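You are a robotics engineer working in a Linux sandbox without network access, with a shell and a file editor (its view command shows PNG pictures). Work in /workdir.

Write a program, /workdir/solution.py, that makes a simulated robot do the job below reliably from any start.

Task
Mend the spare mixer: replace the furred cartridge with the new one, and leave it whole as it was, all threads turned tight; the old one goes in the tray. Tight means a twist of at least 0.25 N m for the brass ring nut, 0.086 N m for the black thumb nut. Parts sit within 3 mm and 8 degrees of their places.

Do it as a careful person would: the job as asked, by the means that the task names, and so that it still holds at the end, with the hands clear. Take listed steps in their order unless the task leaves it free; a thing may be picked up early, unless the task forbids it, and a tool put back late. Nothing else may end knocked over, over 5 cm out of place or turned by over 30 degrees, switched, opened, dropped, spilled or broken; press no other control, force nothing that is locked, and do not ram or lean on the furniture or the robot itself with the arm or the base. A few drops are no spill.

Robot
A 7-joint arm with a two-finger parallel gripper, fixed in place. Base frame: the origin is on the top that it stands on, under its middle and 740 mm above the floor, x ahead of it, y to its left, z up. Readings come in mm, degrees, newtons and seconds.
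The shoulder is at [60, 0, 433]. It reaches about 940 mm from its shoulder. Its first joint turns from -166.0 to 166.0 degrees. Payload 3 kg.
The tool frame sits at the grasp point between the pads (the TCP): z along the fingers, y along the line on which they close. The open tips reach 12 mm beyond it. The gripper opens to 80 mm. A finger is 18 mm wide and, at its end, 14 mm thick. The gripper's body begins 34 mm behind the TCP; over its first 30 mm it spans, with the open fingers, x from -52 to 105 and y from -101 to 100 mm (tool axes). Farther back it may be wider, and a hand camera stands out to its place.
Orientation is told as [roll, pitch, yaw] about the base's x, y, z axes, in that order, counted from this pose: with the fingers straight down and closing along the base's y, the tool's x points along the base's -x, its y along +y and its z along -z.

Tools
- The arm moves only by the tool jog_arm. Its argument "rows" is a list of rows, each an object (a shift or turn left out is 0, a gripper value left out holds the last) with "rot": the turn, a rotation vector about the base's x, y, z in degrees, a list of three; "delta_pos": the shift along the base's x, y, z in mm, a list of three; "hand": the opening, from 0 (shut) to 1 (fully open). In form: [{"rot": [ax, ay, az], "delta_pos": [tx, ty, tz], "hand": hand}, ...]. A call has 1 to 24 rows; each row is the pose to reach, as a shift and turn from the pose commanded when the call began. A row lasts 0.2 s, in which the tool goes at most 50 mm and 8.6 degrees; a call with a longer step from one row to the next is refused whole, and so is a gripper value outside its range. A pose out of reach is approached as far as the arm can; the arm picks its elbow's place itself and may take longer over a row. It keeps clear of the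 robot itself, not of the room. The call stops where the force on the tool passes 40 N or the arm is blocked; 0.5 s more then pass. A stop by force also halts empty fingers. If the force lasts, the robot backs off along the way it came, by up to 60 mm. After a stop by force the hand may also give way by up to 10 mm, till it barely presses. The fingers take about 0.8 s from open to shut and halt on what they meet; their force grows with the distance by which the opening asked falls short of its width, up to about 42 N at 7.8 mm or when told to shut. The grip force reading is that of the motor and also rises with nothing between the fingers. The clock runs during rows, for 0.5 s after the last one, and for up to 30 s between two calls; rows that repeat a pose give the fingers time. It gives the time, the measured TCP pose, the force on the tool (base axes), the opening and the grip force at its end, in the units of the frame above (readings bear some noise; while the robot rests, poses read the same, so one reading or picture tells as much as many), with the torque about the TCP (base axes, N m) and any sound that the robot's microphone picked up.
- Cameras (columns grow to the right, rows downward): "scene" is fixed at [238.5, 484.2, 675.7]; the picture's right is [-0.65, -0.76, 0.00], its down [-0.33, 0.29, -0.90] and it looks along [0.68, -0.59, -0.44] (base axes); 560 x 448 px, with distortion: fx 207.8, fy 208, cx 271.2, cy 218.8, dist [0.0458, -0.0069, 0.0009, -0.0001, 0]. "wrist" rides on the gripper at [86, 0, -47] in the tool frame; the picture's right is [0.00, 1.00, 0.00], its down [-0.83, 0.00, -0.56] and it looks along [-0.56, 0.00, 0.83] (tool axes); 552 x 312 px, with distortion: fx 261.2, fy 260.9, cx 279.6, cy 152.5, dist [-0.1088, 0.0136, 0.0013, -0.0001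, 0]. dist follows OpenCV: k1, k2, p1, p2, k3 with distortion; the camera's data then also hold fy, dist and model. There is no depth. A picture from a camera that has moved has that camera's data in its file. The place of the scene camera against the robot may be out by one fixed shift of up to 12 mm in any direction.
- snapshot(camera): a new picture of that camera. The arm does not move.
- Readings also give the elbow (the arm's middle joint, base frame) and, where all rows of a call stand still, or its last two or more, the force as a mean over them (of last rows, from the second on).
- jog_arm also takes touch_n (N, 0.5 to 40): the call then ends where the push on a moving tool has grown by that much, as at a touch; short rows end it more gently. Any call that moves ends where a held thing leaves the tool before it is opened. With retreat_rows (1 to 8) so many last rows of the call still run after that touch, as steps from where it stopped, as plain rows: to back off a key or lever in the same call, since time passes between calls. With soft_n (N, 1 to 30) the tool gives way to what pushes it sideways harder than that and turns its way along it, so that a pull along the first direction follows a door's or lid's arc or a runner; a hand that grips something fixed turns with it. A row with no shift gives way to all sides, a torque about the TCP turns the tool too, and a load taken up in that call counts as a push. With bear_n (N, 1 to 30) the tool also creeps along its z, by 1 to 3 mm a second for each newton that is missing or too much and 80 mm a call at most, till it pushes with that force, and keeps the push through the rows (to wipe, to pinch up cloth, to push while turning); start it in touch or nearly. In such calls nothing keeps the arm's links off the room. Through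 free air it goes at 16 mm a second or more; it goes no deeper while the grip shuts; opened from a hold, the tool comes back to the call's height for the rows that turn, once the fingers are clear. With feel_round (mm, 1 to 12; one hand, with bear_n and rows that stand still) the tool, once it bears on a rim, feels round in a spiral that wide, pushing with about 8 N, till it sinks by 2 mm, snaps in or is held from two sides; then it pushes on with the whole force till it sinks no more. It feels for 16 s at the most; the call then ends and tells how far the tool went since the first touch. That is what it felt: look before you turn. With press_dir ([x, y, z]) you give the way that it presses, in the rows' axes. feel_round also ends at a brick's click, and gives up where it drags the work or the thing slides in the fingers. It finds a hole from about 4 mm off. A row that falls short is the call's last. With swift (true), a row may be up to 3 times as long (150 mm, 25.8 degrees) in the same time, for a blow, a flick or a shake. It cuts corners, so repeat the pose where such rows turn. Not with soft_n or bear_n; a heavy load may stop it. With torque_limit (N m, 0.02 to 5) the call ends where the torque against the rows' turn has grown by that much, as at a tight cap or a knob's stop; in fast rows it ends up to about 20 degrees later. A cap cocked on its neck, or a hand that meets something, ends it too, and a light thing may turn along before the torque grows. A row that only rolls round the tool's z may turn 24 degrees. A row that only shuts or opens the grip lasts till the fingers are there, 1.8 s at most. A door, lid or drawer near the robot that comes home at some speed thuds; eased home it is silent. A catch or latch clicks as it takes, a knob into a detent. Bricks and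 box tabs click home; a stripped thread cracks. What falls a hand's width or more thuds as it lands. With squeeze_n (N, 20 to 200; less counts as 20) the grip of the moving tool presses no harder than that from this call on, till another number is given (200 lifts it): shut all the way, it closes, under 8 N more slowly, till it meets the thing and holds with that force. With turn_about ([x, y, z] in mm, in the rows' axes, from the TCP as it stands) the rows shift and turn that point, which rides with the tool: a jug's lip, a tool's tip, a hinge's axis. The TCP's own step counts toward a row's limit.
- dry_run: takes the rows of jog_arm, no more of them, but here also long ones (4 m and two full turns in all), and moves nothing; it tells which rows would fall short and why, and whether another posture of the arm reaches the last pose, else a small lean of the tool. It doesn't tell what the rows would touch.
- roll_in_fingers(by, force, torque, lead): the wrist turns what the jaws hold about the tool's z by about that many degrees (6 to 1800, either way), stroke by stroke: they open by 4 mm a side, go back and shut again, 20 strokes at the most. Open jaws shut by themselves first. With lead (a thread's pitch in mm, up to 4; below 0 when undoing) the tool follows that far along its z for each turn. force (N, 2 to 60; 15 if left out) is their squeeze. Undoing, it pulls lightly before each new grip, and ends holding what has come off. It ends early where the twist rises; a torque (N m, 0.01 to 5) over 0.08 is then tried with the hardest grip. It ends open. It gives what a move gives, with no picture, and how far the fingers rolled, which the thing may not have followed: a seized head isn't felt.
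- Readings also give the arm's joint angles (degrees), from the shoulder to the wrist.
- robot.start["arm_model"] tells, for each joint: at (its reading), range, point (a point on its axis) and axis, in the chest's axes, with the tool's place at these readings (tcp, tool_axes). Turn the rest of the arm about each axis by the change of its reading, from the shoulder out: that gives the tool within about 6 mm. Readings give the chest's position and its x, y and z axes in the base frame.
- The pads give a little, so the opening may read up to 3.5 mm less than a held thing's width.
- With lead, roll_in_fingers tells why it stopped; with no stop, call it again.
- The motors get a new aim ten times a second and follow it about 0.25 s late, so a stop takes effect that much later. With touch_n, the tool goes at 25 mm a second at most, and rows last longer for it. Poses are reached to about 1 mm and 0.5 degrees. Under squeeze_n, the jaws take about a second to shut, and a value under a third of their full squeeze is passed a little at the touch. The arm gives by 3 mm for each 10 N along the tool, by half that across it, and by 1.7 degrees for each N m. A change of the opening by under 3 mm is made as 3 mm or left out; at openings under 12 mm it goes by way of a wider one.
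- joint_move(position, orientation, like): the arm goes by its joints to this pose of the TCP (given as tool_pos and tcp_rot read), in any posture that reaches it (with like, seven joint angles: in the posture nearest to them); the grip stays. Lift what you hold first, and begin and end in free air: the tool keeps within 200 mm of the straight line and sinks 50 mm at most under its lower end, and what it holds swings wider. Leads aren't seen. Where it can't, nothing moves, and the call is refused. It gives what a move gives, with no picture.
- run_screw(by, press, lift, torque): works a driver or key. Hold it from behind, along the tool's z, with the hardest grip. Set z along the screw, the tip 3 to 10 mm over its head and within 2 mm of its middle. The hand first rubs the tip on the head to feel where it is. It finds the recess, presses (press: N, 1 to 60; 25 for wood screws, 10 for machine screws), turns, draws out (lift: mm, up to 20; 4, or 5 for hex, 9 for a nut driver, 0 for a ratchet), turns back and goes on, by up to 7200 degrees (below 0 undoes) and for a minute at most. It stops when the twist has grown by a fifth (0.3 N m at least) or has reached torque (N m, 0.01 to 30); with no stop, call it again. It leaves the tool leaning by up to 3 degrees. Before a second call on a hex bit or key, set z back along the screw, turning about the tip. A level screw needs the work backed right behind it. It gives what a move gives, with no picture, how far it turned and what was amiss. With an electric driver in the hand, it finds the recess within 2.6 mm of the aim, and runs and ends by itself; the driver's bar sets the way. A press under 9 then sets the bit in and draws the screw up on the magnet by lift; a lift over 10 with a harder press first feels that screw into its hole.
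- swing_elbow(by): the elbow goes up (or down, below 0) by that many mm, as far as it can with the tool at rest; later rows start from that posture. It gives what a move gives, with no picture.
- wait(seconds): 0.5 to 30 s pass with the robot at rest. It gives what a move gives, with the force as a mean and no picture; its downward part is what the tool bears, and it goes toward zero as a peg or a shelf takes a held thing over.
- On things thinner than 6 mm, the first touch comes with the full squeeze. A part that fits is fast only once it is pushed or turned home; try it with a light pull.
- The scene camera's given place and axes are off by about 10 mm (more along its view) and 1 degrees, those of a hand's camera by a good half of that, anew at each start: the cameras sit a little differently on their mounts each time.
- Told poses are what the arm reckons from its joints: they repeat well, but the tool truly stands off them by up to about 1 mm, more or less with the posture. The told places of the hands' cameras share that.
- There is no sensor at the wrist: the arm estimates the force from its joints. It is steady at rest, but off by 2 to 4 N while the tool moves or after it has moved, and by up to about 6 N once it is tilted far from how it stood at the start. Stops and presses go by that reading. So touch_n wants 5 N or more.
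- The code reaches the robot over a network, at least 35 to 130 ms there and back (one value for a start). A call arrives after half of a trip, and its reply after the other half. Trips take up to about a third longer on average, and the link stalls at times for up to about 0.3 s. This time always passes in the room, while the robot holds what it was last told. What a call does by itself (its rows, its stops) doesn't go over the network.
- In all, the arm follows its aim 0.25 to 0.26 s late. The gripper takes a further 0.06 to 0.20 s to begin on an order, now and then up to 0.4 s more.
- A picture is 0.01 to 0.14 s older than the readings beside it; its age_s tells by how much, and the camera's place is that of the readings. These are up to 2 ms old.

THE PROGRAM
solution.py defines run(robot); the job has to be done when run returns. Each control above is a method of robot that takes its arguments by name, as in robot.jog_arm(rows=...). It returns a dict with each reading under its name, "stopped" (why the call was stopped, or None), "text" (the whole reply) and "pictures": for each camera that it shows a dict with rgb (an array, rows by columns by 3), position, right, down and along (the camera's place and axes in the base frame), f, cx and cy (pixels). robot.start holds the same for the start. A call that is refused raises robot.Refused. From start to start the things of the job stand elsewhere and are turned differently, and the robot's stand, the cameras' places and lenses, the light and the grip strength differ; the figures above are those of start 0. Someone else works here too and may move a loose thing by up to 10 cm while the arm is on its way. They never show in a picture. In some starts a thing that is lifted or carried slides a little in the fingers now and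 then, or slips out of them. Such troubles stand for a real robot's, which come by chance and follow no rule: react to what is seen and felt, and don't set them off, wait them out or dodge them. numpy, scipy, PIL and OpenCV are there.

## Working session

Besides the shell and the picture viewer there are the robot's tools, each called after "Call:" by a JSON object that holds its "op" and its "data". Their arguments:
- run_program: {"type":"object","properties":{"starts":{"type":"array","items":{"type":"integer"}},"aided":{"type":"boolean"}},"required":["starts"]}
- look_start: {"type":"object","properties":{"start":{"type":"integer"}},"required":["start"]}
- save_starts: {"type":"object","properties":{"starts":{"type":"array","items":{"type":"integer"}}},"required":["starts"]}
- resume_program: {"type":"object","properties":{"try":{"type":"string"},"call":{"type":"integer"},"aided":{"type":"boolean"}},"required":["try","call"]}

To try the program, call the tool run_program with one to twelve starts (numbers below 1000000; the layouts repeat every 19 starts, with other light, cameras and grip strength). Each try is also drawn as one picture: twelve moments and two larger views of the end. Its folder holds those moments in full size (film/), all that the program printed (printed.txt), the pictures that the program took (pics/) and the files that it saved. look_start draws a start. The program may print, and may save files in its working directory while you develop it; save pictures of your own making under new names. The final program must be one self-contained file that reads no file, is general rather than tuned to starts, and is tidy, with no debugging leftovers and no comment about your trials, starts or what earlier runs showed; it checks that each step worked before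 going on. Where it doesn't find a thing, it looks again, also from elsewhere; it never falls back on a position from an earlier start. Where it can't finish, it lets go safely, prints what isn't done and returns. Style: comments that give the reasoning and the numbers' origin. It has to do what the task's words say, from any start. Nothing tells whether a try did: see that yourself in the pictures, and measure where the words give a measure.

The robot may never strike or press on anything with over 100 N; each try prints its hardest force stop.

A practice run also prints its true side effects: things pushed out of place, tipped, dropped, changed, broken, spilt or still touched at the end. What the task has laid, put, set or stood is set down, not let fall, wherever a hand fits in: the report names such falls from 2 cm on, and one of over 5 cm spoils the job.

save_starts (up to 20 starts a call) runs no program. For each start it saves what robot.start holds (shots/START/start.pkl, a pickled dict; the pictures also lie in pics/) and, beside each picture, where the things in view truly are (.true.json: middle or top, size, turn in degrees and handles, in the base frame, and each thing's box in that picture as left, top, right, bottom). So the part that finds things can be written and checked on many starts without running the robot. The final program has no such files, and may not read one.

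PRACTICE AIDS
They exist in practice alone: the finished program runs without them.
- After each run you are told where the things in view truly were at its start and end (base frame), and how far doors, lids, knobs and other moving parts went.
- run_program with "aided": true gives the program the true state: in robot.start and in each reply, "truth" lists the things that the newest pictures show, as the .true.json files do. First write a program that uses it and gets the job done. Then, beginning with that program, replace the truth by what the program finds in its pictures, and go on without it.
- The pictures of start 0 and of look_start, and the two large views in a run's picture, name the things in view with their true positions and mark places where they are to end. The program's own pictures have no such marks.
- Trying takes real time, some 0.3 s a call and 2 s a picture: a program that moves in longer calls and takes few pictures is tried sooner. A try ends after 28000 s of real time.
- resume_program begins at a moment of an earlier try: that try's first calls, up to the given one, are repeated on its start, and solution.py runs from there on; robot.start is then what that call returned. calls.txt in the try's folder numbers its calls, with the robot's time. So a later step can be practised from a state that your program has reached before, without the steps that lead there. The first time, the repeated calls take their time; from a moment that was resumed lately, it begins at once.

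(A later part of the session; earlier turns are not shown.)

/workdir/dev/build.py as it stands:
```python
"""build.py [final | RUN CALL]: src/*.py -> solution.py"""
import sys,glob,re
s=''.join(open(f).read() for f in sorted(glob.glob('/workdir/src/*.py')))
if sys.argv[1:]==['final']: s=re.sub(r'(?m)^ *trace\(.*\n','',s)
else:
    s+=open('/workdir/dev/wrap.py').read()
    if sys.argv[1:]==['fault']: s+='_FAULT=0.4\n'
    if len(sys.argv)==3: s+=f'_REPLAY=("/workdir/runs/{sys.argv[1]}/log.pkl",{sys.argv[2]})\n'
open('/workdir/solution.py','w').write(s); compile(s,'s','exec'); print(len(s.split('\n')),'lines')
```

Call:
{"op": "run_program", "data": {"starts": [1080,1081,1082,1083,1084,1085,1086,1087,1088,1089,1090,1091], "aided": true}}

```text
start 1080: the program ran to its end; ended at 1263 s after 677 calls; force stops 0; side effects: none; picture: runs/061_start1080/film.png
truly, at the start (base frame, mm): new cartridge middle [233.0, 566.0, 50.0], turned 84.0 degrees; chrome tap lever middle [240.0, 403.0, 161.0], turned 90.0 degrees; chrome collar middle [240.0, 370.0, 127.0], turned 90.0 degrees; black thumb nut middle [240.0, 370.0, 174.0], turned 90.0 degrees; tray top [240.0, 645.0, 14.0], turned 90.0 degrees; spare mixer middle [240.0, 401.0, 67.0], turned 90.0 degrees; tap parts board middle [240.0, 400.0, 5.0], turned 90.0 degrees
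truly, at the end (base frame, mm): chrome tap lever middle [241.0, 404.0, 161.0], turned 89.0 degrees; chrome collar middle [240.0, 370.0, 127.0], turned 121.0 degrees; black thumb nut middle [240.0, 370.0, 174.0], turned 142.0 degrees; furred cartridge middle [241.0, 646.0, 54.0], turned 89.0 degrees; tray top [240.0, 645.0, 14.0], turned 90.0 degrees; spare mixer middle [240.0, 401.0, 67.0], turned 90.0 degrees; tap parts board middle [240.0, 400.0, 5.0], turned 90.0 degrees; tray middle [240.0, 645.0, 24.0], turned 90.0 degrees; tap leaflet middle [-95.0, 455.0, 133.0], turned 72.0 degrees
Setback: the thumb nut has slipped out of the fingers.
Setback: the thumb nut isn't where it was.
Setback: the collar has slipped out of the fingers.
Setback: the furred cartridge has slipped out of the fingers.
Setback: the new cartridge has slipped out of the fingers.
Setback: the new cartridge has slipped out of the fingers.
Setback: the new cartridge isn't where it was.
The mixer is mended.
677 1262s END cpu 240.32

start 1081: the program ran to its end; ended at 1538 s after 747 calls; force stops 0; side effects: none; picture: runs/061_start1081/film.png
truly, at the start (base frame, mm): new cartridge middle [359.0, 694.0, 40.0], turned 148.0 degrees; chrome tap lever middle [240.0, 503.0, 161.0], turned 90.0 degrees; chrome collar middle [240.0, 470.0, 127.0], turned 90.0 degrees; black thumb nut middle [240.0, 470.0, 174.0], turned 90.0 degrees; tray top [240.0, 745.0, 14.0], turned 90.0 degrees; tap leaflet middle [-44.0, 538.0, 133.0], turned 98.0 degrees
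truly, at the end (base frame, mm): chrome tap lever middle [241.0, 504.0, 161.0], turned 89.0 degrees; chrome collar middle [240.0, 470.0, 127.0], turned 110.0 degrees; black thumb nut middle [240.0, 470.0, 174.0], turned -72.0 degrees; furred cartridge middle [237.0, 745.0, 54.0], turned 89.0 degrees; tray top [240.0, 745.0, 14.0], turned 90.0 degrees; spare mixer middle [240.0, 501.0, 67.0], turned 90.0 degrees; tap parts board middle [240.0, 500.0, 5.0], turned 90.0 degrees; tap leaflet middle [-44.0, 538.0, 133.0], turned 98.0 degrees; tray middle [240.0, 745.0, 24.0], turned 90.0 degrees
Setback: the lever has slipped out of the fingers.
Setback: the collar has slipped out of the fingers.
Setback: the collar isn't where it was.
Setback: the furred cartridge has slipped out of the fingers.
Setback: the new cartridge has slipped out of the fingers.
Setback: the thumb nut isn't where it was.
Setback: the thumb nut has slipped out of the fingers.
The mixer is mended.
747 1538s END cpu 416.27

start 1082: the program ran to its end; ended at 963 s after 525 calls; force stops 0; side effects: none; picture: runs/061_start1082/film.png
truly, at the start (base frame, mm): new cartridge middle [413.0, 645.0, 40.0], turned 180.0 degrees; chrome tap lever middle [290.0, 503.0, 161.0], turned 90.0 degrees; chrome collar middle [290.0, 470.0, 127.0], turned 90.0 degrees; black thumb nut middle [290.0, 470.0, 174.0], turned 90.0 degrees; tray top [290.0, 745.0, 14.0], turned 90.0 degrees; spare mixer middle [290.0, 501.0, 67.0], turned 90.0 degrees; tap parts board middle [290.0, 500.0, 5.0], turned 90.0 degrees
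truly, at the end (base frame, mm): chrome tap lever middle [291.0, 504.0, 161.0], turned 90.0 degrees; chrome collar middle [290.0, 470.0, 127.0], turned 178.0 degrees; black thumb nut middle [290.0, 470.0, 174.0], turned -161.0 degrees; furred cartridge middle [292.0, 746.0, 54.0], turned 90.0 degrees; tray top [290.0, 745.0, 14.0], turned 90.0 degrees; spare mixer middle [290.0, 501.0, 67.0], turned 90.0 degrees; tap parts board middle [290.0, 500.0, 5.0], turned 90.0 degrees; tray middle [290.0, 745.0, 24.0], turned 90.0 degrees
Setback: the lever has slipped out of the fingers.
Setback: the ring nut has slipped out of the fingers.
Setback: the collar has slipped out of the fingers.
Setback: the thumb nut has slipped out of the fingers.
The mixer is mended.
525 963s END cpu 208.13

start 1083: the program ran to its end; ended at 1278 s after 710 calls; force stops 1, the hardest at 40 N; side effects: none; picture: runs/061_start1083/film.png
truly, at the start (base frame, mm): new cartridge middle [655.0, 203.0, 40.0], turned 30.0 degrees; chrome tap lever middle [490.0, 222.0, 161.0], turned 45.0 degrees; chrome collar middle [467.0, 198.0, 127.0], turned 45.0 degrees; black thumb nut middle [467.0, 198.0, 174.0], turned 45.0 degrees; tray top [661.0, 392.0, 14.0], turned 45.0 degrees; spare mixer middle [489.0, 220.0, 67.0], turned 45.0 degrees
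truly, at the end (base frame, mm): chrome tap lever middle [491.0, 222.0, 161.0], turned 45.0 degrees; chrome collar middle [467.0, 198.0, 127.0], turned 43.0 degrees; black thumb nut middle [467.0, 198.0, 174.0], turned -14.0 degrees; furred cartridge middle [665.0, 394.0, 54.0], turned 44.0 degrees; tray top [661.0, 392.0, 14.0], turned 45.0 degrees; spare mixer middle [489.0, 220.0, 67.0], turned 45.0 degrees; tap parts board middle [488.0, 219.0, 5.0], turned 45.0 degrees; tap leaflet middle [181.0, 379.0, 133.0], turned 27.0 degrees; tray middle [661.0, 392.0, 24.0], turned 45.0 degrees
Setback: the thumb nut has slipped out of the fingers.
Setback: the lever has slipped out of the fingers.
Setback: the furred cartridge has slipped out of the fingers.
Setback: the ring nut has slipped out of the fingers.
Setback: the ring nut has slipped out of the fingers.
Setback: the lever has slipped out of the fingers.
The mixer is mended.
710 1278s END cpu 206.70

start 1084: the program ran to its end; ended at 1311 s after 675 calls; force stops 0; side effects: none; picture: runs/061_start1084/film.png
truly, at the start (base frame, mm): new cartridge middle [441.0, 551.0, 17.0], turned 97.0 degrees; chrome tap lever middle [290.0, 453.0, 161.0], turned 90.0 degrees; chrome collar middle [290.0, 420.0, 127.0], turned 90.0 degrees; black thumb nut middle [290.0, 420.0, 174.0], turned 90.0 degrees; tray top [290.0, 695.0, 14.0], turned 90.0 degrees; spare mixer middle [290.0, 451.0, 67.0], turned 90.0 degrees
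truly, at the end (base frame, mm): chrome tap lever middle [291.0, 453.0, 161.0], turned 89.0 degrees; chrome collar middle [290.0, 419.0, 127.0], turned 90.0 degrees; black thumb nut middle [290.0, 419.0, 174.0], turned -6.0 degrees; furred cartridge middle [292.0, 695.0, 54.0], turned 90.0 degrees; tray top [290.0, 695.0, 14.0], turned 90.0 degrees; spare mixer middle [290.0, 450.0, 67.0], turned 90.0 degrees; tap parts board middle [290.0, 450.0, 5.0], turned 90.0 degrees; tap leaflet middle [9.0, 550.0, 133.0], turned 89.0 degrees; tray middle [290.0, 695.0, 24.0], turned 90.0 degrees
Setback: the new cartridge has slipped out of the fingers.
Setback: the thumb nut has slipped out of the fingers.
Setback: the lever has slipped out of the fingers.
Setback: the ring nut has slipped out of the fingers.
Setback: the ring nut isn't where it was.
Setback: the furred cartridge has slipped out of the fingers.
Setback: the ring nut isn't where it was.
The mixer is mended.
675 1311s END cpu 292.21

start 1085: the program ran to its end; ended at 1105 s after 592 calls; force stops 0; side effects: none; picture: runs/061_start1085/film.png
truly, at the start (base frame, mm): new cartridge middle [361.0, 598.0, 40.0], turned 49.0 degrees; chrome tap lever middle [240.0, 503.0, 161.0], turned 90.0 degrees; chrome collar middle [240.0, 470.0, 127.0], turned 90.0 degrees; black thumb nut middle [240.0, 470.0, 174.0], turned 90.0 degrees; tray top [240.0, 745.0, 14.0], turned 90.0 degrees; tap leaflet middle [-146.0, 555.0, 133.0], turned 103.0 degrees
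truly, at the end (base frame, mm): chrome tap lever middle [240.0, 504.0, 161.0], turned 91.0 degrees; chrome collar middle [240.0, 470.0, 127.0], turned 90.0 degrees; black thumb nut middle [240.0, 470.0, 174.0], turned -71.0 degrees; furred cartridge middle [235.0, 746.0, 54.0], turned 90.0 degrees; tray top [240.0, 745.0, 14.0], turned 90.0 degrees; spare mixer middle [240.0, 501.0, 67.0], turned 90.0 degrees; tap parts board middle [240.0, 500.0, 5.0], turned 90.0 degrees; tray middle [240.0, 745.0, 24.0], turned 90.0 degrees
Setback: the ring nut has slipped out of the fingers.
Setback: the lever has slipped out of the fingers.
Setback: the lever has slipped out of the fingers.
Setback: the thumb nut has slipped out of the fingers.
Setback: the thumb nut has slipped out of the fingers.
The mixer is mended.
592 1105s END cpu 155.30

start 1086: the program ran to its end; ended at 966 s after 552 calls; force stops 0; side effects: none; picture: runs/061_start1086/film.png
truly, at the start (base frame, mm): new cartridge middle [426.0, 528.0, 40.0], turned 115.0 degrees; chrome tap lever middle [290.0, 403.0, 161.0], turned 90.0 degrees; chrome collar middle [290.0, 370.0, 127.0], turned 90.0 degrees; black thumb nut middle [290.0, 370.0, 174.0], turned 90.0 degrees; tray top [290.0, 645.0, 14.0], turned 90.0 degrees; spare mixer middle [290.0, 401.0, 67.0], turned 90.0 degrees; tap parts board middle [290.0, 400.0, 5.0], turned 90.0 degrees
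truly, at the end (base frame, mm): chrome tap lever middle [290.0, 404.0, 161.0], turned 91.0 degrees; chrome collar middle [290.0, 370.0, 127.0], turned 119.0 degrees; black thumb nut middle [290.0, 370.0, 174.0], turned -71.0 degrees; furred cartridge middle [289.0, 645.0, 54.0], turned 90.0 degrees; tray top [290.0, 645.0, 14.0], turned 90.0 degrees; spare mixer middle [290.0, 401.0, 67.0], turned 90.0 degrees; tap parts board middle [290.0, 400.0, 5.0], turned 90.0 degrees; tray middle [290.0, 645.0, 24.0], turned 90.0 degrees; tap leaflet middle [-61.0, 491.0, 133.0], turned 80.0 degrees
Setback: the thumb nut has slipped out of the fingers.
Setback: the lever has slipped out of the fingers.
Setback: the collar has slipped out of the fingers.
Setback: the ring nut has slipped out of the fingers.
Setback: the new cartridge has slipped out of the fingers.
The mixer is mended.
552 966s END cpu 145.67

start 1087: the program ran to its end; ended at 770 s after 340 calls; force stops 0; side effects: none; picture: runs/061_start1087/film.png
truly, at the start (base frame, mm): new cartridge middle [397.0, 558.0, 19.0], turned -89.0 degrees; chrome tap lever middle [240.0, 403.0, 161.0], turned 90.0 degrees; chrome collar middle [240.0, 370.0, 127.0], turned 90.0 degrees; black thumb nut middle [240.0, 370.0, 174.0], turned 90.0 degrees; tray top [240.0, 645.0, 14.0], turned 90.0 degrees; tap leaflet middle [-163.0, 448.0, 133.0], turned 95.0 degrees; spare mixer middle [240.0, 401.0, 67.0], turned 90.0 degrees; tray middle [240.0, 645.0, 24.0], turned 90.0 degrees
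truly, at the end (base frame, mm): new cartridge middle [90.0, 451.0, 40.0], turned 90.0 degrees; chrome tap lever middle [74.0, 634.0, 15.0], turned 91.0 degrees; brass ring nut middle [180.0, 541.0, 18.0], turned 68.0 degrees; chrome collar middle [301.0, 524.0, 24.0], turned 90.0 degrees; furred cartridge middle [223.0, 514.0, 27.0], turned -29.0 degrees; tray top [240.0, 645.0, 14.0], turned 90.0 degrees; tray middle [240.0, 645.0, 24.0], turned 90.0 degrees; spare mixer middle [240.0, 401.0, 67.0], turned 90.0 degrees; tap parts board middle [240.0, 400.0, 5.0], turned 90.0 degrees; tap leaflet middle [-163.0, 448.0, 133.0], turned 95.0 degrees
Setback: the new cartridge has slipped out of the fingers.
Setback: the thumb nut has slipped out of the fingers.
Setback: the furred cartridge has slipped out of the fingers.
Setback: the hand can't get at the furred cartridge.
Setback: the hand can't get at the furred cartridge.
Setback: the hand can't get at the furred cartridge.
Setback: the hand can't get at the furred cartridge.
Setback: the hand can't get at the furred cartridge.
Stopped, since 6 tries with the furred cartridge have failed. Not done: furred cartridge put in the tray, new cartridge fitted, ring nut fitted, collar fitted, lever fitted, thumb nut fitted
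340 770s END cpu 209.45

start 1088: the program ran to its end; ended at 1285 s after 695 calls; force stops 0; side effects: none; picture: runs/061_start1088/film.png
truly, at the start (base frame, mm): new cartridge middle [244.0, 440.0, 50.0], turned 68.0 degrees; chrome tap lever middle [340.0, 453.0, 161.0], turned 90.0 degrees; chrome collar middle [340.0, 420.0, 127.0], turned 90.0 degrees; black thumb nut middle [340.0, 420.0, 174.0], turned 90.0 degrees; tray top [340.0, 695.0, 14.0], turned 90.0 degrees; spare mixer middle [340.0, 451.0, 67.0], turned 90.0 degrees; tap parts board middle [340.0, 450.0, 5.0], turned 90.0 degrees
truly, at the end (base frame, mm): chrome tap lever middle [341.0, 454.0, 161.0], turned 90.0 degrees; chrome collar middle [340.0, 420.0, 127.0], turned 88.0 degrees; black thumb nut middle [340.0, 420.0, 174.0], turned 8.0 degrees; furred cartridge middle [339.0, 696.0, 54.0], turned 90.0 degrees; tray top [340.0, 695.0, 14.0], turned 90.0 degrees; spare mixer middle [340.0, 451.0, 67.0], turned 90.0 degrees; tap parts board middle [340.0, 450.0, 5.0], turned 90.0 degrees; tray middle [340.0, 695.0, 24.0], turned 90.0 degrees; tap leaflet middle [-20.0, 458.0, 133.0], turned 72.0 degrees
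Setback: the thumb nut has slipped out of the fingers.
Setback: the collar has slipped out of the fingers.
Setback: the ring nut has slipped out of the fingers.
Setback: the furred cartridge has slipped out of the fingers.
Setback: the furred cartridge isn't where it was.
Setback: the new cartridge has slipped out of the fingers.
The mixer is mended.
695 1285s END cpu 256.24

start 1089: the program ran to its end; ended at 1246 s after 656 calls; force stops 0; side effects: none; picture: runs/061_start1089/film.png
truly, at the start (base frame, mm): new cartridge middle [345.0, 637.0, 50.0], turned 27.0 degrees; chrome tap lever middle [340.0, 503.0, 161.0], turned 90.0 degrees; chrome collar middle [340.0, 470.0, 127.0], turned 90.0 degrees; black thumb nut middle [340.0, 470.0, 174.0], turned 90.0 degrees; tray top [340.0, 745.0, 14.0], turned 90.0 degrees
truly, at the end (base frame, mm): chrome tap lever middle [340.0, 504.0, 161.0], turned 91.0 degrees; chrome collar middle [340.0, 470.0, 127.0], turned -113.0 degrees; black thumb nut middle [340.0, 470.0, 174.0], turned -143.0 degrees; furred cartridge middle [327.0, 740.0, 54.0], turned 89.0 degrees; tray top [340.0, 745.0, 14.0], turned 90.0 degrees; spare mixer middle [340.0, 501.0, 67.0], turned 90.0 degrees; tap parts board middle [340.0, 500.0, 5.0], turned 90.0 degrees; tap leaflet middle [65.0, 443.0, 133.0], turned 94.0 degrees; tray middle [340.0, 745.0, 24.0], turned 90.0 degrees
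Setback: the thumb nut has slipped out of the fingers.
Setback: the new cartridge has slipped out of the fingers.
Setback: the ring nut has slipped out of the fingers.
Setback: the collar isn't where it was.
Setback: the collar has slipped out of the fingers.
The mixer is mended.
656 1246s END cpu 253.53

start 1090: the program ran to its end; ended at 948 s after 527 calls; force stops 0; side effects: none; picture: runs/061_start1090/film.png
truly, at the start (base frame, mm): new cartridge middle [252.0, 637.0, 50.0], turned 29.0 degrees; chrome tap lever middle [190.0, 503.0, 161.0], turned 90.0 degrees; chrome collar middle [190.0, 470.0, 127.0], turned 90.0 degrees; black thumb nut middle [190.0, 470.0, 174.0], turned 90.0 degrees; tray top [190.0, 745.0, 14.0], turned 90.0 degrees; spare mixer middle [190.0, 501.0, 67.0], turned 90.0 degrees; tap parts board middle [190.0, 500.0, 5.0], turned 90.0 degrees
truly, at the end (base frame, mm): chrome tap lever middle [190.0, 505.0, 161.0], turned 90.0 degrees; chrome collar middle [190.0, 470.0, 127.0], turned 90.0 degrees; black thumb nut middle [190.0, 470.0, 174.0], turned -83.0 degrees; furred cartridge middle [189.0, 746.0, 54.0], turned 90.0 degrees; tray top [190.0, 745.0, 14.0], turned 90.0 degrees; spare mixer middle [190.0, 502.0, 67.0], turned 90.0 degrees; tap parts board middle [190.0, 500.0, 5.0], turned 90.0 degrees; tray middle [190.0, 745.0, 24.0], turned 90.0 degrees
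Setback: the thumb nut has slipped out of the fingers.
Setback: the ring nut has slipped out of the fingers.
Setback: the furred cartridge has slipped out of the fingers.
Setback: the new cartridge has slipped out of the fingers.
The mixer is mended.
527 948s END cpu 156.90

start 1091: the program ran to its end; ended at 1193 s after 650 calls; force stops 0; side effects: none; picture: runs/061_start1091/film.png
truly, at the start (base frame, mm): new cartridge middle [471.0, 541.0, 40.0], turned 86.0 degrees; chrome tap lever middle [340.0, 453.0, 161.0], turned 90.0 degrees; chrome collar middle [340.0, 420.0, 127.0], turned 90.0 degrees; black thumb nut middle [340.0, 420.0, 174.0], turned 90.0 degrees; tray top [340.0, 695.0, 14.0], turned 90.0 degrees; tap leaflet middle [1.0, 563.0, 133.0], turned 82.0 degrees
truly, at the end (base frame, mm): chrome tap lever middle [340.0, 454.0, 161.0], turned 90.0 degrees; chrome collar middle [340.0, 420.0, 127.0], turned 134.0 degrees; black thumb nut middle [340.0, 420.0, 174.0], turned 25.0 degrees; furred cartridge middle [339.0, 696.0, 54.0], turned 90.0 degrees; tray top [340.0, 695.0, 14.0], turned 90.0 degrees; spare mixer middle [340.0, 451.0, 67.0], turned 90.0 degrees; tap parts board middle [340.0, 450.0, 5.0], turned 90.0 degrees; tray middle [340.0, 695.0, 24.0], turned 90.0 degrees; tap leaflet middle [1.0, 563.0, 133.0], turned 82.0 degrees
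Setback: the thumb nut has slipped out of the fingers.
Setback: the lever has slipped out of the fingers.
Setback: the furred cartridge has slipped out of the fingers.
Setback: the ring nut has slipped out of the fingers.
Setback: the collar has slipped out of the fingers.
The mixer is mended.
650 1193s END cpu 223.60
```

```bash
cd /workdir && cp old/final_057.py solution.py; grep -c INJECT runs/061*/trace.txt
```

```text
runs/061_start1080/trace.txt:5
runs/061_start1081/trace.txt:7
runs/061_start1082/trace.txt:4
runs/061_start1083/trace.txt:8
runs/061_start1084/trace.txt:8
runs/061_start1085/trace.txt:3
runs/061_start1086/trace.txt:6
runs/061_start1087/trace.txt:3
runs/061_start1088/trace.txt:7
runs/061_start1089/trace.txt:2
runs/061_start1090/trace.txt:5
runs/061_start1091/trace.txt:7
```

```bash
cd /workdir; python dev/build.py final && python dev/lint.py; cp solution.py old/final_062.py; rm -rf old/src_062; cp -r src old/src_062; awk 'length>120' solution.py | wc -l; grep -n -i -E "truth|trace|pickle|open\(\"|imwrite|trial|earlier|practice|debug|TODO|start [0-9]|run [0-9]" solution.py; sed -n 1,45p solution.py; diff old/final_057.py solution.py | grep '^>' 
```

```text
2049 lines
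unused def run
unused local edges eye
undefined set()
0
"""Replace the cartridge of a single-lever mixer.

The mixer is taken apart from the top (thumb nut, lever, collar, ring nut), the
furred cartridge goes into the tray, and it is built up again round the new one
as its leaflet says: red lug in notch, collar clicks on, lever over spout.

Things are found by fitting the edges of simple solid models to the pictures of
the hand camera. Lengths are in mm, angles in degrees, forces in N.
"""
import contextlib
import copy
import itertools
import operator

import cv2
import numpy as np
from scipy import ndimage
from scipy.sparse.csgraph import dijkstra
from scipy.spatial.distance import cdist
from scipy.spatial.transform import Rotation

X, Y, Z = np.eye(3)
SHOULDER = np.array([60.0, 0, 433])
first, second = operator.itemgetter(0), operator.itemgetter(1)


class Trouble(Exception):
    """The job can't be finished."""


class Setback(Exception):
    """A step went wrong, but may be tried again."""


# ------------------------------------------------------------------ geometry

def turn(vector):
    """Rotation matrix of a rotation vector."""
    return Rotation.from_rotvec(vector, degrees=True).as_matrix()


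def turn_vector(matrix):
    return Rotation.from_matrix(matrix).as_rotvec(degrees=True)


>     elif part is LEVER and pose.tilt < 90:      # by its handle
>                 for roll, dip in ((0, 0), (0, 20), (180, 5), (180, 27), (90, -10), (-90, -10), (30, 0), (-30, 0))]
> def either_way_up(part, pose):
>     return pose, pose @ Pose(2 * part.middle, turn(X * 180))
> 
> 
>     """The lever's pose that finds most of the handle's edges. The hub alone fits turned any way, even over."""
>     guesses = [end @ upright((0, 0, 0), spin) for end in either_way_up(LEVER, pose) for spin in range(0, 360, 6)]
>     ends, votes = either_way_up(THUMB_NUT, pose), [0, 0]
> def by_its_ends(held):
>     """Whether a held part's axis runs from finger to finger, so that no swing of the hand can right it."""
>     return abs(held.R[1, 2]) > 0.8
> 
> 
>         # The lever can be rolled down over its tip from a little beyond the dead centre, at a tilt
>         # of 102 degrees; held askew, only from short of it.
>         rolls = part is LEVER and not by_its_ends(held)
>         limits = np.where(rolls & (held.R[:, 0] @ ups < -0.3), 108 - 30 * held.R[1, 0] ** 2, 55)
>         # What can't be stood up at once is laid squarely on its side or back; else it may fall any way.
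>         rest = 176 if rolls else 90
>         costs = np.where(tilts > limits, rest + np.abs(tilts - rest), tilts)
>     @staticmethod
>     def next_grip(aim, pose):
>         """Roughly the aim for a better grip on a part that this aim puts down at this pose."""
>         if pose.tilt > 160:     # leaning away from the lever's handle
>             return aim_at(aim[:3], easiest(pose.yaw + 180, pose.p), 40 * towards(pose.yaw - 90))
>         if np.abs(aim[3:5]).max() > 1:      # straight, or leaning the other way if it still lies
>             return aim_at(aim[:3], aim[5], -0.3 * aim[3:5] * (pose.tilt > 45))
>         return aim_at(aim[:3], easiest(aim[5] + 180, pose.p))
> 
>         margin, pushes = (45, [WIDE]) if lead or by_its_ends(self.held) else (margin, [])
>             ends = [aim_at(at_height(option[:3] - by * attitude[:, 2], spot[2] + 20), option[5]) for by in pushes]
>             gap = min(*(bench.gap(stop, obstacles, width + PLAY) for stop in (option, *ends)),
>             if cost < best and (swing or tilt > 160 or self.overwound(self.held)):
>                 cost += 40 * (not self.gets_to(self.next_grip(option, rest), WIDE, obstacles))
>         return self.arm.holding is LEVER and not by_its_ends(self.held) and (pose_of(aim) @ self.held).R[2, 0] < -0.3
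>         level = self.bench.level(start[:3])
>         arc = tip - Z + turn(np.linspace(0 * hinge, hinge, 30)) @ (start[:3] - tip)
>         arc[:, 2] = np.maximum(arc[:, 2], level + LEVER.grip)
>         way = [aim_at(point, start[5], start[3:5] * (point - arc[-1])[2] / max(np.ptp(arc[:, 2]), 1)) for point in arc]
>         arm.follow([stop for a, b in zip([start] + way, way) for stop in stops(a, b, 6)], touch_n=22)
>         self.held = arm.pose.inverse() @ LEVER.resting(turn(hinge) @ pose.R, at_height(arm.aim, level))
>         arm.feel(raised(aim, -2 - 3 * self.nose_down(aim)), step=2, force=6)
>         if by_its_ends(self.held):
>             if self.locate(part).tilt > 160:        # the same grip would only end the same way
>                 self.arm.barred.append(self.taken_at)
```

```bash
cd /workdir && cmp solution.py old/final_062.py && echo same && wc -l solution.py && python dev/lint.py; grep -n "truth\|trace(" solution.py | head
```

```text
same
2048 solution.py
unused def run
unused local edges eye
undefined set()
```

Call:
{"op": "run_program", "data": {"starts": [225,226,227,228,229,230,231,232,233,234,235,236]}}

```text
start 225: the program ran to its end; ended at 713 s after 431 calls; force stops 0; side effects: none; picture: runs/062_start225/film.png
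truly, at the start (base frame, mm): new cartridge middle [233.0, 566.0, 50.0], turned 84.0 degrees; chrome tap lever middle [240.0, 403.0, 161.0], turned 90.0 degrees; chrome collar middle [240.0, 370.0, 127.0], turned 90.0 degrees; black thumb nut middle [240.0, 370.0, 174.0], turned 90.0 degrees; tray top [240.0, 645.0, 14.0], turned 90.0 degrees; tap leaflet middle [-95.0, 455.0, 133.0], turned 72.0 degrees; spare mixer middle [240.0, 401.0, 67.0], turned 90.0 degrees; tray middle [240.0, 645.0, 24.0], turned 90.0 degrees; tap parts board middle [240.0, 400.0, 5.0], turned 90.0 degrees
truly, at the end (base frame, mm): chrome tap lever middle [241.0, 404.0, 161.0], turned 89.0 degrees; chrome collar middle [240.0, 370.0, 127.0], turned 92.0 degrees; black thumb nut middle [240.0, 370.0, 174.0], turned -179.0 degrees; furred cartridge middle [239.0, 646.0, 54.0], turned 90.0 degrees; tray top [240.0, 645.0, 14.0], turned 90.0 degrees; spare mixer middle [240.0, 401.0, 67.0], turned 90.0 degrees; tap parts board middle [240.0, 400.0, 5.0], turned 90.0 degrees; tray middle [240.0, 645.0, 24.0], turned 90.0 degrees; tap leaflet middle [-95.0, 455.0, 133.0], turned 72.0 degrees
The mixer is mended.

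start 226: the program ran to its end; ended at 708 s after 427 calls; force stops 0; side effects: none; picture: runs/062_start226/film.png
truly, at the start (base frame, mm): new cartridge middle [359.0, 694.0, 40.0], turned 148.0 degrees; chrome tap lever middle [240.0, 503.0, 161.0], turned 90.0 degrees; chrome collar middle [240.0, 470.0, 127.0], turned 90.0 degrees; black thumb nut middle [240.0, 470.0, 174.0], turned 90.0 degrees; tray top [240.0, 745.0, 14.0], turned 90.0 degrees; spare mixer middle [240.0, 501.0, 67.0], turned 90.0 degrees; tap parts board middle [240.0, 500.0, 5.0], turned 90.0 degrees
truly, at the end (base frame, mm): chrome tap lever middle [240.0, 504.0, 161.0], turned 89.0 degrees; chrome collar middle [239.0, 470.0, 127.0], turned 90.0 degrees; black thumb nut middle [239.0, 470.0, 174.0], turned -165.0 degrees; furred cartridge middle [239.0, 745.0, 54.0], turned 90.0 degrees; tray top [240.0, 745.0, 14.0], turned 90.0 degrees; spare mixer middle [240.0, 501.0, 67.0], turned 90.0 degrees; tap parts board middle [240.0, 500.0, 5.0], turned 90.0 degrees; tap leaflet middle [-44.0, 538.0, 133.0], turned 98.0 degrees; tray middle [240.0, 745.0, 24.0], turned 90.0 degrees
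The mixer is mended.

start 227: the program ran to its end; ended at 738 s after 432 calls; force stops 0; side effects: none; picture: runs/062_start227/film.png
truly, at the start (base frame, mm): new cartridge middle [413.0, 645.0, 40.0], turned 180.0 degrees; chrome tap lever middle [290.0, 503.0, 161.0], turned 90.0 degrees; chrome collar middle [290.0, 470.0, 127.0], turned 90.0 degrees; tray top [290.0, 745.0, 14.0], turned 90.0 degrees
truly, at the end (base frame, mm): chrome tap lever middle [290.0, 504.0, 161.0], turned 91.0 degrees; chrome collar middle [290.0, 470.0, 127.0], turned 88.0 degrees; black thumb nut middle [290.0, 470.0, 174.0], turned -166.0 degrees; furred cartridge middle [292.0, 745.0, 54.0], turned 90.0 degrees; tray top [290.0, 745.0, 14.0], turned 90.0 degrees; spare mixer middle [290.0, 501.0, 67.0], turned 90.0 degrees; tap parts board middle [290.0, 500.0, 5.0], turned 90.0 degrees; tray middle [290.0, 745.0, 24.0], turned 90.0 degrees
The mixer is mended.

start 228: the program ran to its end; ended at 725 s after 417 calls; force stops 0; side effects: none; picture: runs/062_start228/film.png
truly, at the start (base frame, mm): new cartridge middle [655.0, 203.0, 40.0], turned 30.0 degrees; chrome tap lever middle [490.0, 222.0, 161.0], turned 45.0 degrees; chrome collar middle [467.0, 198.0, 127.0], turned 45.0 degrees; black thumb nut middle [467.0, 198.0, 174.0], turned 45.0 degrees; tray top [661.0, 393.0, 14.0], turned 45.0 degrees; spare mixer middle [489.0, 220.0, 67.0], turned 45.0 degrees; tap parts board middle [488.0, 219.0, 5.0], turned 45.0 degrees; tray middle [661.0, 393.0, 24.0], turned 45.0 degrees
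truly, at the end (base frame, mm): chrome tap lever middle [491.0, 223.0, 161.0], turned 47.0 degrees; chrome collar middle [468.0, 199.0, 127.0], turned 42.0 degrees; black thumb nut middle [468.0, 199.0, 174.0], turned 138.0 degrees; furred cartridge middle [662.0, 395.0, 54.0], turned 45.0 degrees; tray top [662.0, 393.0, 14.0], turned 45.0 degrees; spare mixer middle [490.0, 221.0, 67.0], turned 45.0 degrees; tap parts board middle [488.0, 220.0, 5.0], turned 45.0 degrees; tap leaflet middle [181.0, 380.0, 133.0], turned 27.0 degrees; tray middle [662.0, 393.0, 24.0], turned 45.0 degrees
The mixer is mended.

start 229: the program ran to its end; ended at 765 s after 444 calls; force stops 0; side effects: none; picture: runs/062_start229/film.png
truly, at the start (base frame, mm): new cartridge middle [441.0, 551.0, 17.0], turned 97.0 degrees; chrome tap lever middle [290.0, 453.0, 161.0], turned 90.0 degrees; chrome collar middle [290.0, 420.0, 127.0], turned 90.0 degrees; black thumb nut middle [290.0, 420.0, 174.0], turned 90.0 degrees; tray top [290.0, 695.0, 14.0], turned 90.0 degrees; spare mixer middle [290.0, 451.0, 67.0], turned 90.0 degrees; tap parts board middle [290.0, 450.0, 5.0], turned 90.0 degrees; tap leaflet middle [9.0, 550.0, 133.0], turned 89.0 degrees
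truly, at the end (base frame, mm): chrome tap lever middle [291.0, 454.0, 161.0], turned 90.0 degrees; chrome collar middle [290.0, 419.0, 127.0], turned 90.0 degrees; black thumb nut middle [290.0, 419.0, 174.0], turned 179.0 degrees; furred cartridge middle [285.0, 696.0, 54.0], turned 90.0 degrees; tray top [290.0, 695.0, 14.0], turned 90.0 degrees; spare mixer middle [291.0, 451.0, 67.0], turned 90.0 degrees; tap parts board middle [290.0, 450.0, 5.0], turned 90.0 degrees; tap leaflet middle [9.0, 550.0, 133.0], turned 89.0 degrees; tray middle [290.0, 695.0, 24.0], turned 90.0 degrees
The mixer is mended.

start 230: the program ran to its end; ended at 1136 s after 673 calls; force stops 0; side effects: none; picture: runs/062_start230/film.png
truly, at the start (base frame, mm): new cartridge middle [361.0, 598.0, 40.0], turned 49.0 degrees; chrome tap lever middle [240.0, 503.0, 161.0], turned 90.0 degrees; chrome collar middle [240.0, 470.0, 127.0], turned 90.0 degrees; black thumb nut middle [240.0, 470.0, 174.0], turned 90.0 degrees; tray top [240.0, 745.0, 14.0], turned 90.0 degrees; tap leaflet middle [-146.0, 555.0, 133.0], turned 103.0 degrees
truly, at the end (base frame, mm): chrome tap lever middle [241.0, 504.0, 161.0], turned 89.0 degrees; chrome collar middle [241.0, 470.0, 127.0], turned 89.0 degrees; black thumb nut middle [241.0, 470.0, 174.0], turned -156.0 degrees; furred cartridge middle [239.0, 746.0, 54.0], turned 90.0 degrees; tray top [240.0, 745.0, 14.0], turned 90.0 degrees; spare mixer middle [241.0, 501.0, 67.0], turned 90.0 degrees; tap parts board middle [240.0, 500.0, 5.0], turned 90.0 degrees; tray middle [240.0, 745.0, 24.0], turned 90.0 degrees
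Setback: the lever has slipped out of the fingers.
Setback: the furred cartridge has shifted in the fingers.
Setback: the furred cartridge has slipped out of the fingers.
Setback: the lever doesn't go on.
The mixer is mended.

start 231: the program ran to its end; ended at 771 s after 449 calls; force stops 0; side effects: none; picture: runs/062_start231/film.png
truly, at the start (base frame, mm): new cartridge middle [426.0, 528.0, 40.0], turned 115.0 degrees; chrome tap lever middle [290.0, 403.0, 161.0], turned 90.0 degrees; chrome collar middle [290.0, 370.0, 127.0], turned 90.0 degrees; tray top [290.0, 645.0, 14.0], turned 90.0 degrees; spare mixer middle [290.0, 401.0, 67.0], turned 90.0 degrees
truly, at the end (base frame, mm): chrome tap lever middle [290.0, 404.0, 161.0], turned 90.0 degrees; chrome collar middle [290.0, 370.0, 127.0], turned 90.0 degrees; black thumb nut middle [290.0, 370.0, 174.0], turned 161.0 degrees; furred cartridge middle [290.0, 645.0, 54.0], turned 90.0 degrees; tray top [290.0, 645.0, 14.0], turned 90.0 degrees; spare mixer middle [290.0, 401.0, 67.0], turned 90.0 degrees; tap parts board middle [290.0, 400.0, 5.0], turned 90.0 degrees; tray middle [290.0, 645.0, 24.0], turned 90.0 degrees; tap leaflet middle [-61.0, 491.0, 133.0], turned 80.0 degrees
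Setback: the lever isn't where it was.
The mixer is mended.

start 232: the program ran to its end; ended at 747 s after 440 calls; force stops 0; side effects: none; picture: runs/062_start232/film.png
truly, at the start (base frame, mm): new cartridge middle [397.0, 558.0, 19.0], turned -89.0 degrees; chrome tap lever middle [240.0, 403.0, 161.0], turned 90.0 degrees; chrome collar middle [240.0, 370.0, 127.0], turned 90.0 degrees; black thumb nut middle [240.0, 370.0, 174.0], turned 90.0 degrees; tray top [240.0, 645.0, 14.0], turned 90.0 degrees; tap leaflet middle [-163.0, 448.0, 133.0], turned 95.0 degrees
truly, at the end (base frame, mm): chrome tap lever middle [241.0, 404.0, 161.0], turned 89.0 degrees; chrome collar middle [241.0, 370.0, 127.0], turned 91.0 degrees; black thumb nut middle [241.0, 370.0, 174.0], turned -174.0 degrees; furred cartridge middle [238.0, 648.0, 54.0], turned 90.0 degrees; tray top [240.0, 645.0, 14.0], turned 90.0 degrees; spare mixer middle [241.0, 402.0, 67.0], turned 90.0 degrees; tap parts board middle [240.0, 400.0, 5.0], turned 90.0 degrees; tray middle [240.0, 645.0, 24.0], turned 90.0 degrees
The mixer is mended.

start 233: the program ran to its end; ended at 920 s after 512 calls; force stops 0; side effects: none; picture: runs/062_start233/film.png
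truly, at the start (base frame, mm): new cartridge middle [244.0, 440.0, 50.0], turned 68.0 degrees; chrome tap lever middle [340.0, 453.0, 161.0], turned 90.0 degrees; chrome collar middle [340.0, 420.0, 127.0], turned 90.0 degrees; black thumb nut middle [340.0, 420.0, 174.0], turned 90.0 degrees; tray top [340.0, 695.0, 14.0], turned 90.0 degrees; tap leaflet middle [-21.0, 458.0, 133.0], turned 72.0 degrees
truly, at the end (base frame, mm): chrome tap lever middle [340.0, 454.0, 161.0], turned 90.0 degrees; chrome collar middle [340.0, 420.0, 127.0], turned 89.0 degrees; black thumb nut middle [340.0, 420.0, 174.0], turned -72.0 degrees; furred cartridge middle [339.0, 696.0, 54.0], turned 90.0 degrees; tray top [340.0, 695.0, 14.0], turned 90.0 degrees; spare mixer middle [340.0, 451.0, 67.0], turned 90.0 degrees; tap parts board middle [340.0, 450.0, 5.0], turned 90.0 degrees; tray middle [340.0, 695.0, 24.0], turned 90.0 degrees; tap leaflet middle [-21.0, 458.0, 133.0], turned 72.0 degrees
Setback: the lever has slipped out of the fingers.
Setback: the thumb nut has slipped out of the fingers.
The mixer is mended.

start 234: the program ran to its end; ended at 711 s after 418 calls; force stops 0; side effects: none; picture: runs/062_start234/film.png
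truly, at the start (base frame, mm): new cartridge middle [345.0, 637.0, 50.0], turned 27.0 degrees; chrome tap lever middle [340.0, 503.0, 161.0], turned 90.0 degrees; chrome collar middle [340.0, 470.0, 127.0], turned 90.0 degrees; black thumb nut middle [340.0, 470.0, 174.0], turned 90.0 degrees; tray top [340.0, 745.0, 14.0], turned 90.0 degrees; tap leaflet middle [65.0, 443.0, 133.0], turned 94.0 degrees; spare mixer middle [340.0, 501.0, 67.0], turned 90.0 degrees; tap parts board middle [340.0, 500.0, 5.0], turned 90.0 degrees
truly, at the end (base frame, mm): chrome tap lever middle [341.0, 504.0, 161.0], turned 90.0 degrees; chrome collar middle [340.0, 470.0, 127.0], turned 90.0 degrees; black thumb nut middle [340.0, 470.0, 174.0], turned -151.0 degrees; furred cartridge middle [328.0, 739.0, 54.0], turned 90.0 degrees; tray top [340.0, 745.0, 14.0], turned 90.0 degrees; spare mixer middle [340.0, 501.0, 67.0], turned 90.0 degrees; tap parts board middle [340.0, 500.0, 5.0], turned 90.0 degrees; tap leaflet middle [65.0, 443.0, 133.0], turned 94.0 degrees; tray middle [340.0, 745.0, 24.0], turned 90.0 degrees
The mixer is mended.

start 235: the program ran to its end; ended at 807 s after 481 calls; force stops 0; side effects: none; picture: runs/062_start235/film.png
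truly, at the start (base frame, mm): new cartridge middle [252.0, 637.0, 50.0], turned 29.0 degrees; chrome tap lever middle [190.0, 503.0, 161.0], turned 90.0 degrees; chrome collar middle [190.0, 470.0, 127.0], turned 90.0 degrees; black thumb nut middle [190.0, 470.0, 174.0], turned 90.0 degrees; tray top [190.0, 745.0, 14.0], turned 90.0 degrees
truly, at the end (base frame, mm): chrome tap lever middle [191.0, 504.0, 161.0], turned 88.0 degrees; chrome collar middle [191.0, 470.0, 127.0], turned 93.0 degrees; black thumb nut middle [191.0, 470.0, 174.0], turned 35.0 degrees; furred cartridge middle [189.0, 745.0, 54.0], turned 90.0 degrees; tray top [190.0, 745.0, 14.0], turned 90.0 degrees; spare mixer middle [191.0, 501.0, 67.0], turned 90.0 degrees; tap parts board middle [190.0, 500.0, 5.0], turned 90.0 degrees; tray middle [190.0, 745.0, 24.0], turned 90.0 degrees
Setback: the new cartridge has shifted in the fingers.
Setback: the thumb nut has slipped out of the fingers.
Setback: the thumb nut isn't where it was.
The mixer is mended.

start 236: the program ran to its end; ended at 744 s after 440 calls; force stops 0; side effects: none; picture: runs/062_start236/film.png
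truly, at the start (base frame, mm): new cartridge middle [471.0, 541.0, 40.0], turned 86.0 degrees; chrome tap lever middle [340.0, 453.0, 161.0], turned 90.0 degrees; chrome collar middle [340.0, 420.0, 127.0], turned 90.0 degrees; black thumb nut middle [340.0, 420.0, 174.0], turned 90.0 degrees; tray top [340.0, 695.0, 14.0], turned 90.0 degrees; tap leaflet middle [1.0, 563.0, 133.0], turned 82.0 degrees; spare mixer middle [340.0, 451.0, 67.0], turned 90.0 degrees; tap parts board middle [340.0, 450.0, 5.0], turned 90.0 degrees
truly, at the end (base frame, mm): chrome tap lever middle [341.0, 454.0, 161.0], turned 90.0 degrees; chrome collar middle [340.0, 420.0, 127.0], turned 90.0 degrees; black thumb nut middle [340.0, 420.0, 174.0], turned -151.0 degrees; furred cartridge middle [339.0, 697.0, 54.0], turned 90.0 degrees; tray top [340.0, 695.0, 14.0], turned 90.0 degrees; spare mixer middle [340.0, 451.0, 67.0], turned 90.0 degrees; tap parts board middle [340.0, 450.0, 5.0], turned 90.0 degrees; tray middle [340.0, 695.0, 24.0], turned 90.0 degrees; tap leaflet middle [1.0, 563.0, 133.0], turned 82.0 degrees
The mixer is mended.
```

View /workdir/runs/062_start230/film.png

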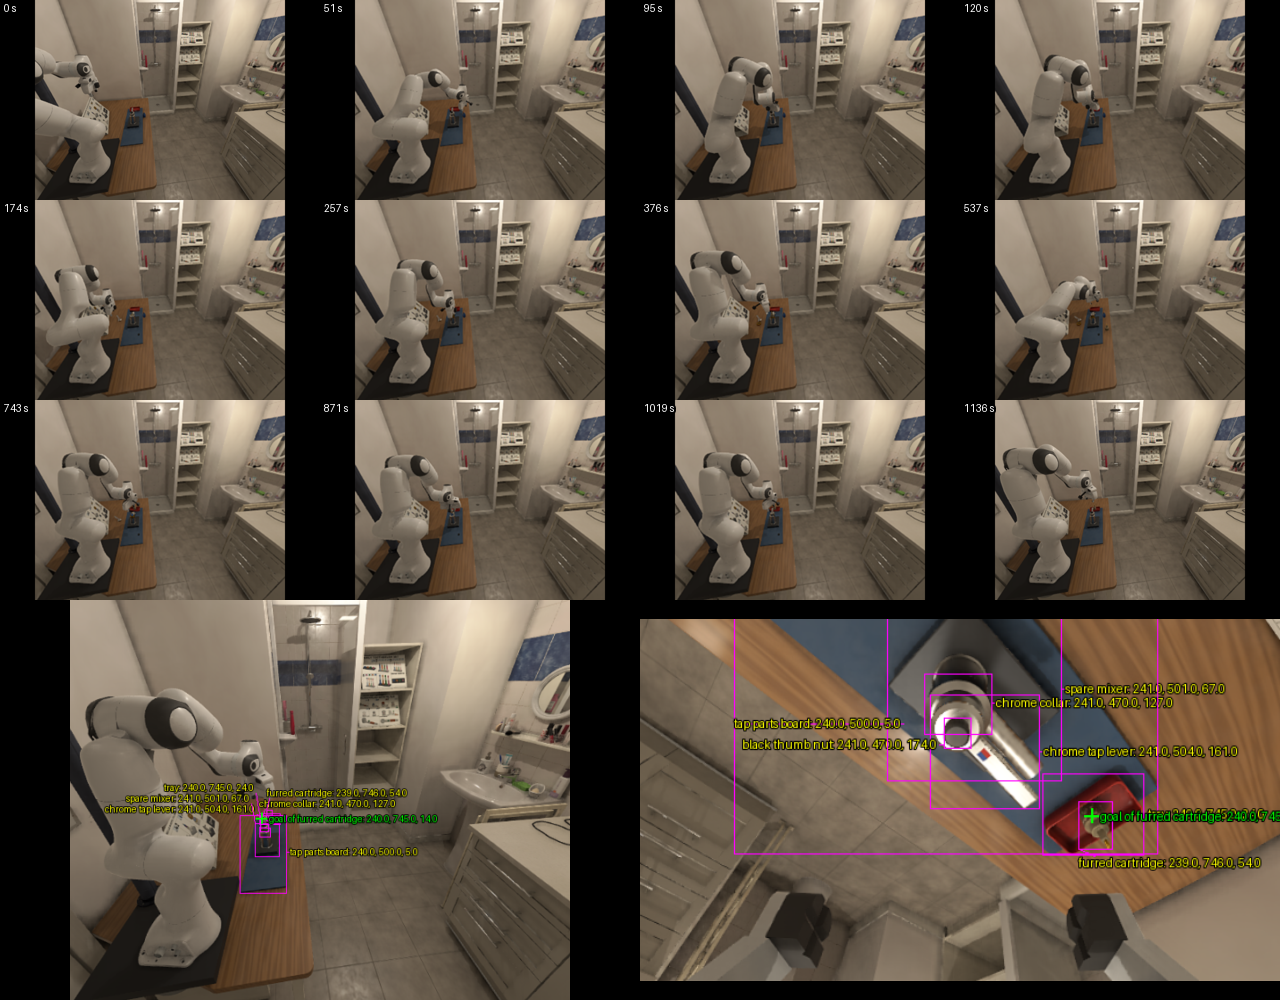

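View /workdir/runs/062_start235/film.png

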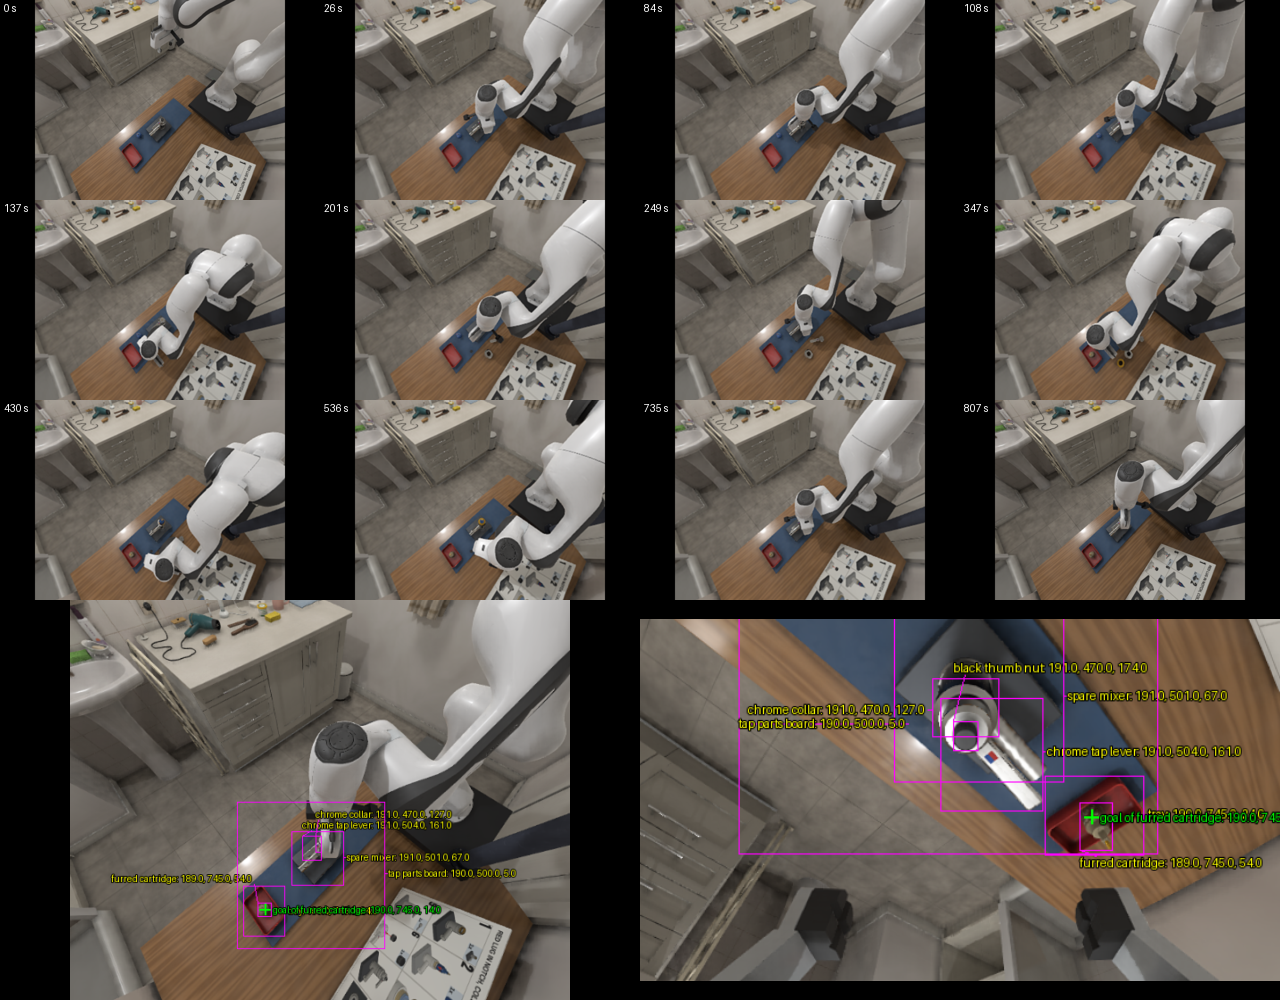

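```bash
cd /workdir && ls runs/062_start235; for s in 225 230 233 235; do echo == $s; grep -n -i "roll_in\|torque" runs/062_start$s/calls.txt | cut -c1-260 | tail -12; done
```

```text
calls.txt
film
film.png
pics
printed.txt
solution.py
== 225
272:272 479.4 s roll_in_fingers
420:420 701.2 s roll_in_fingers
== 230
392:392 735.9 s roll_in_fingers
661:661 1122.4 s roll_in_fingers
== 233
265:265 493.6 s roll_in_fingers
500:500 905.0 s roll_in_fingers
== 235
295:295 519.4 s roll_in_fingers
469:469 793.6 s roll_in_fingers
```

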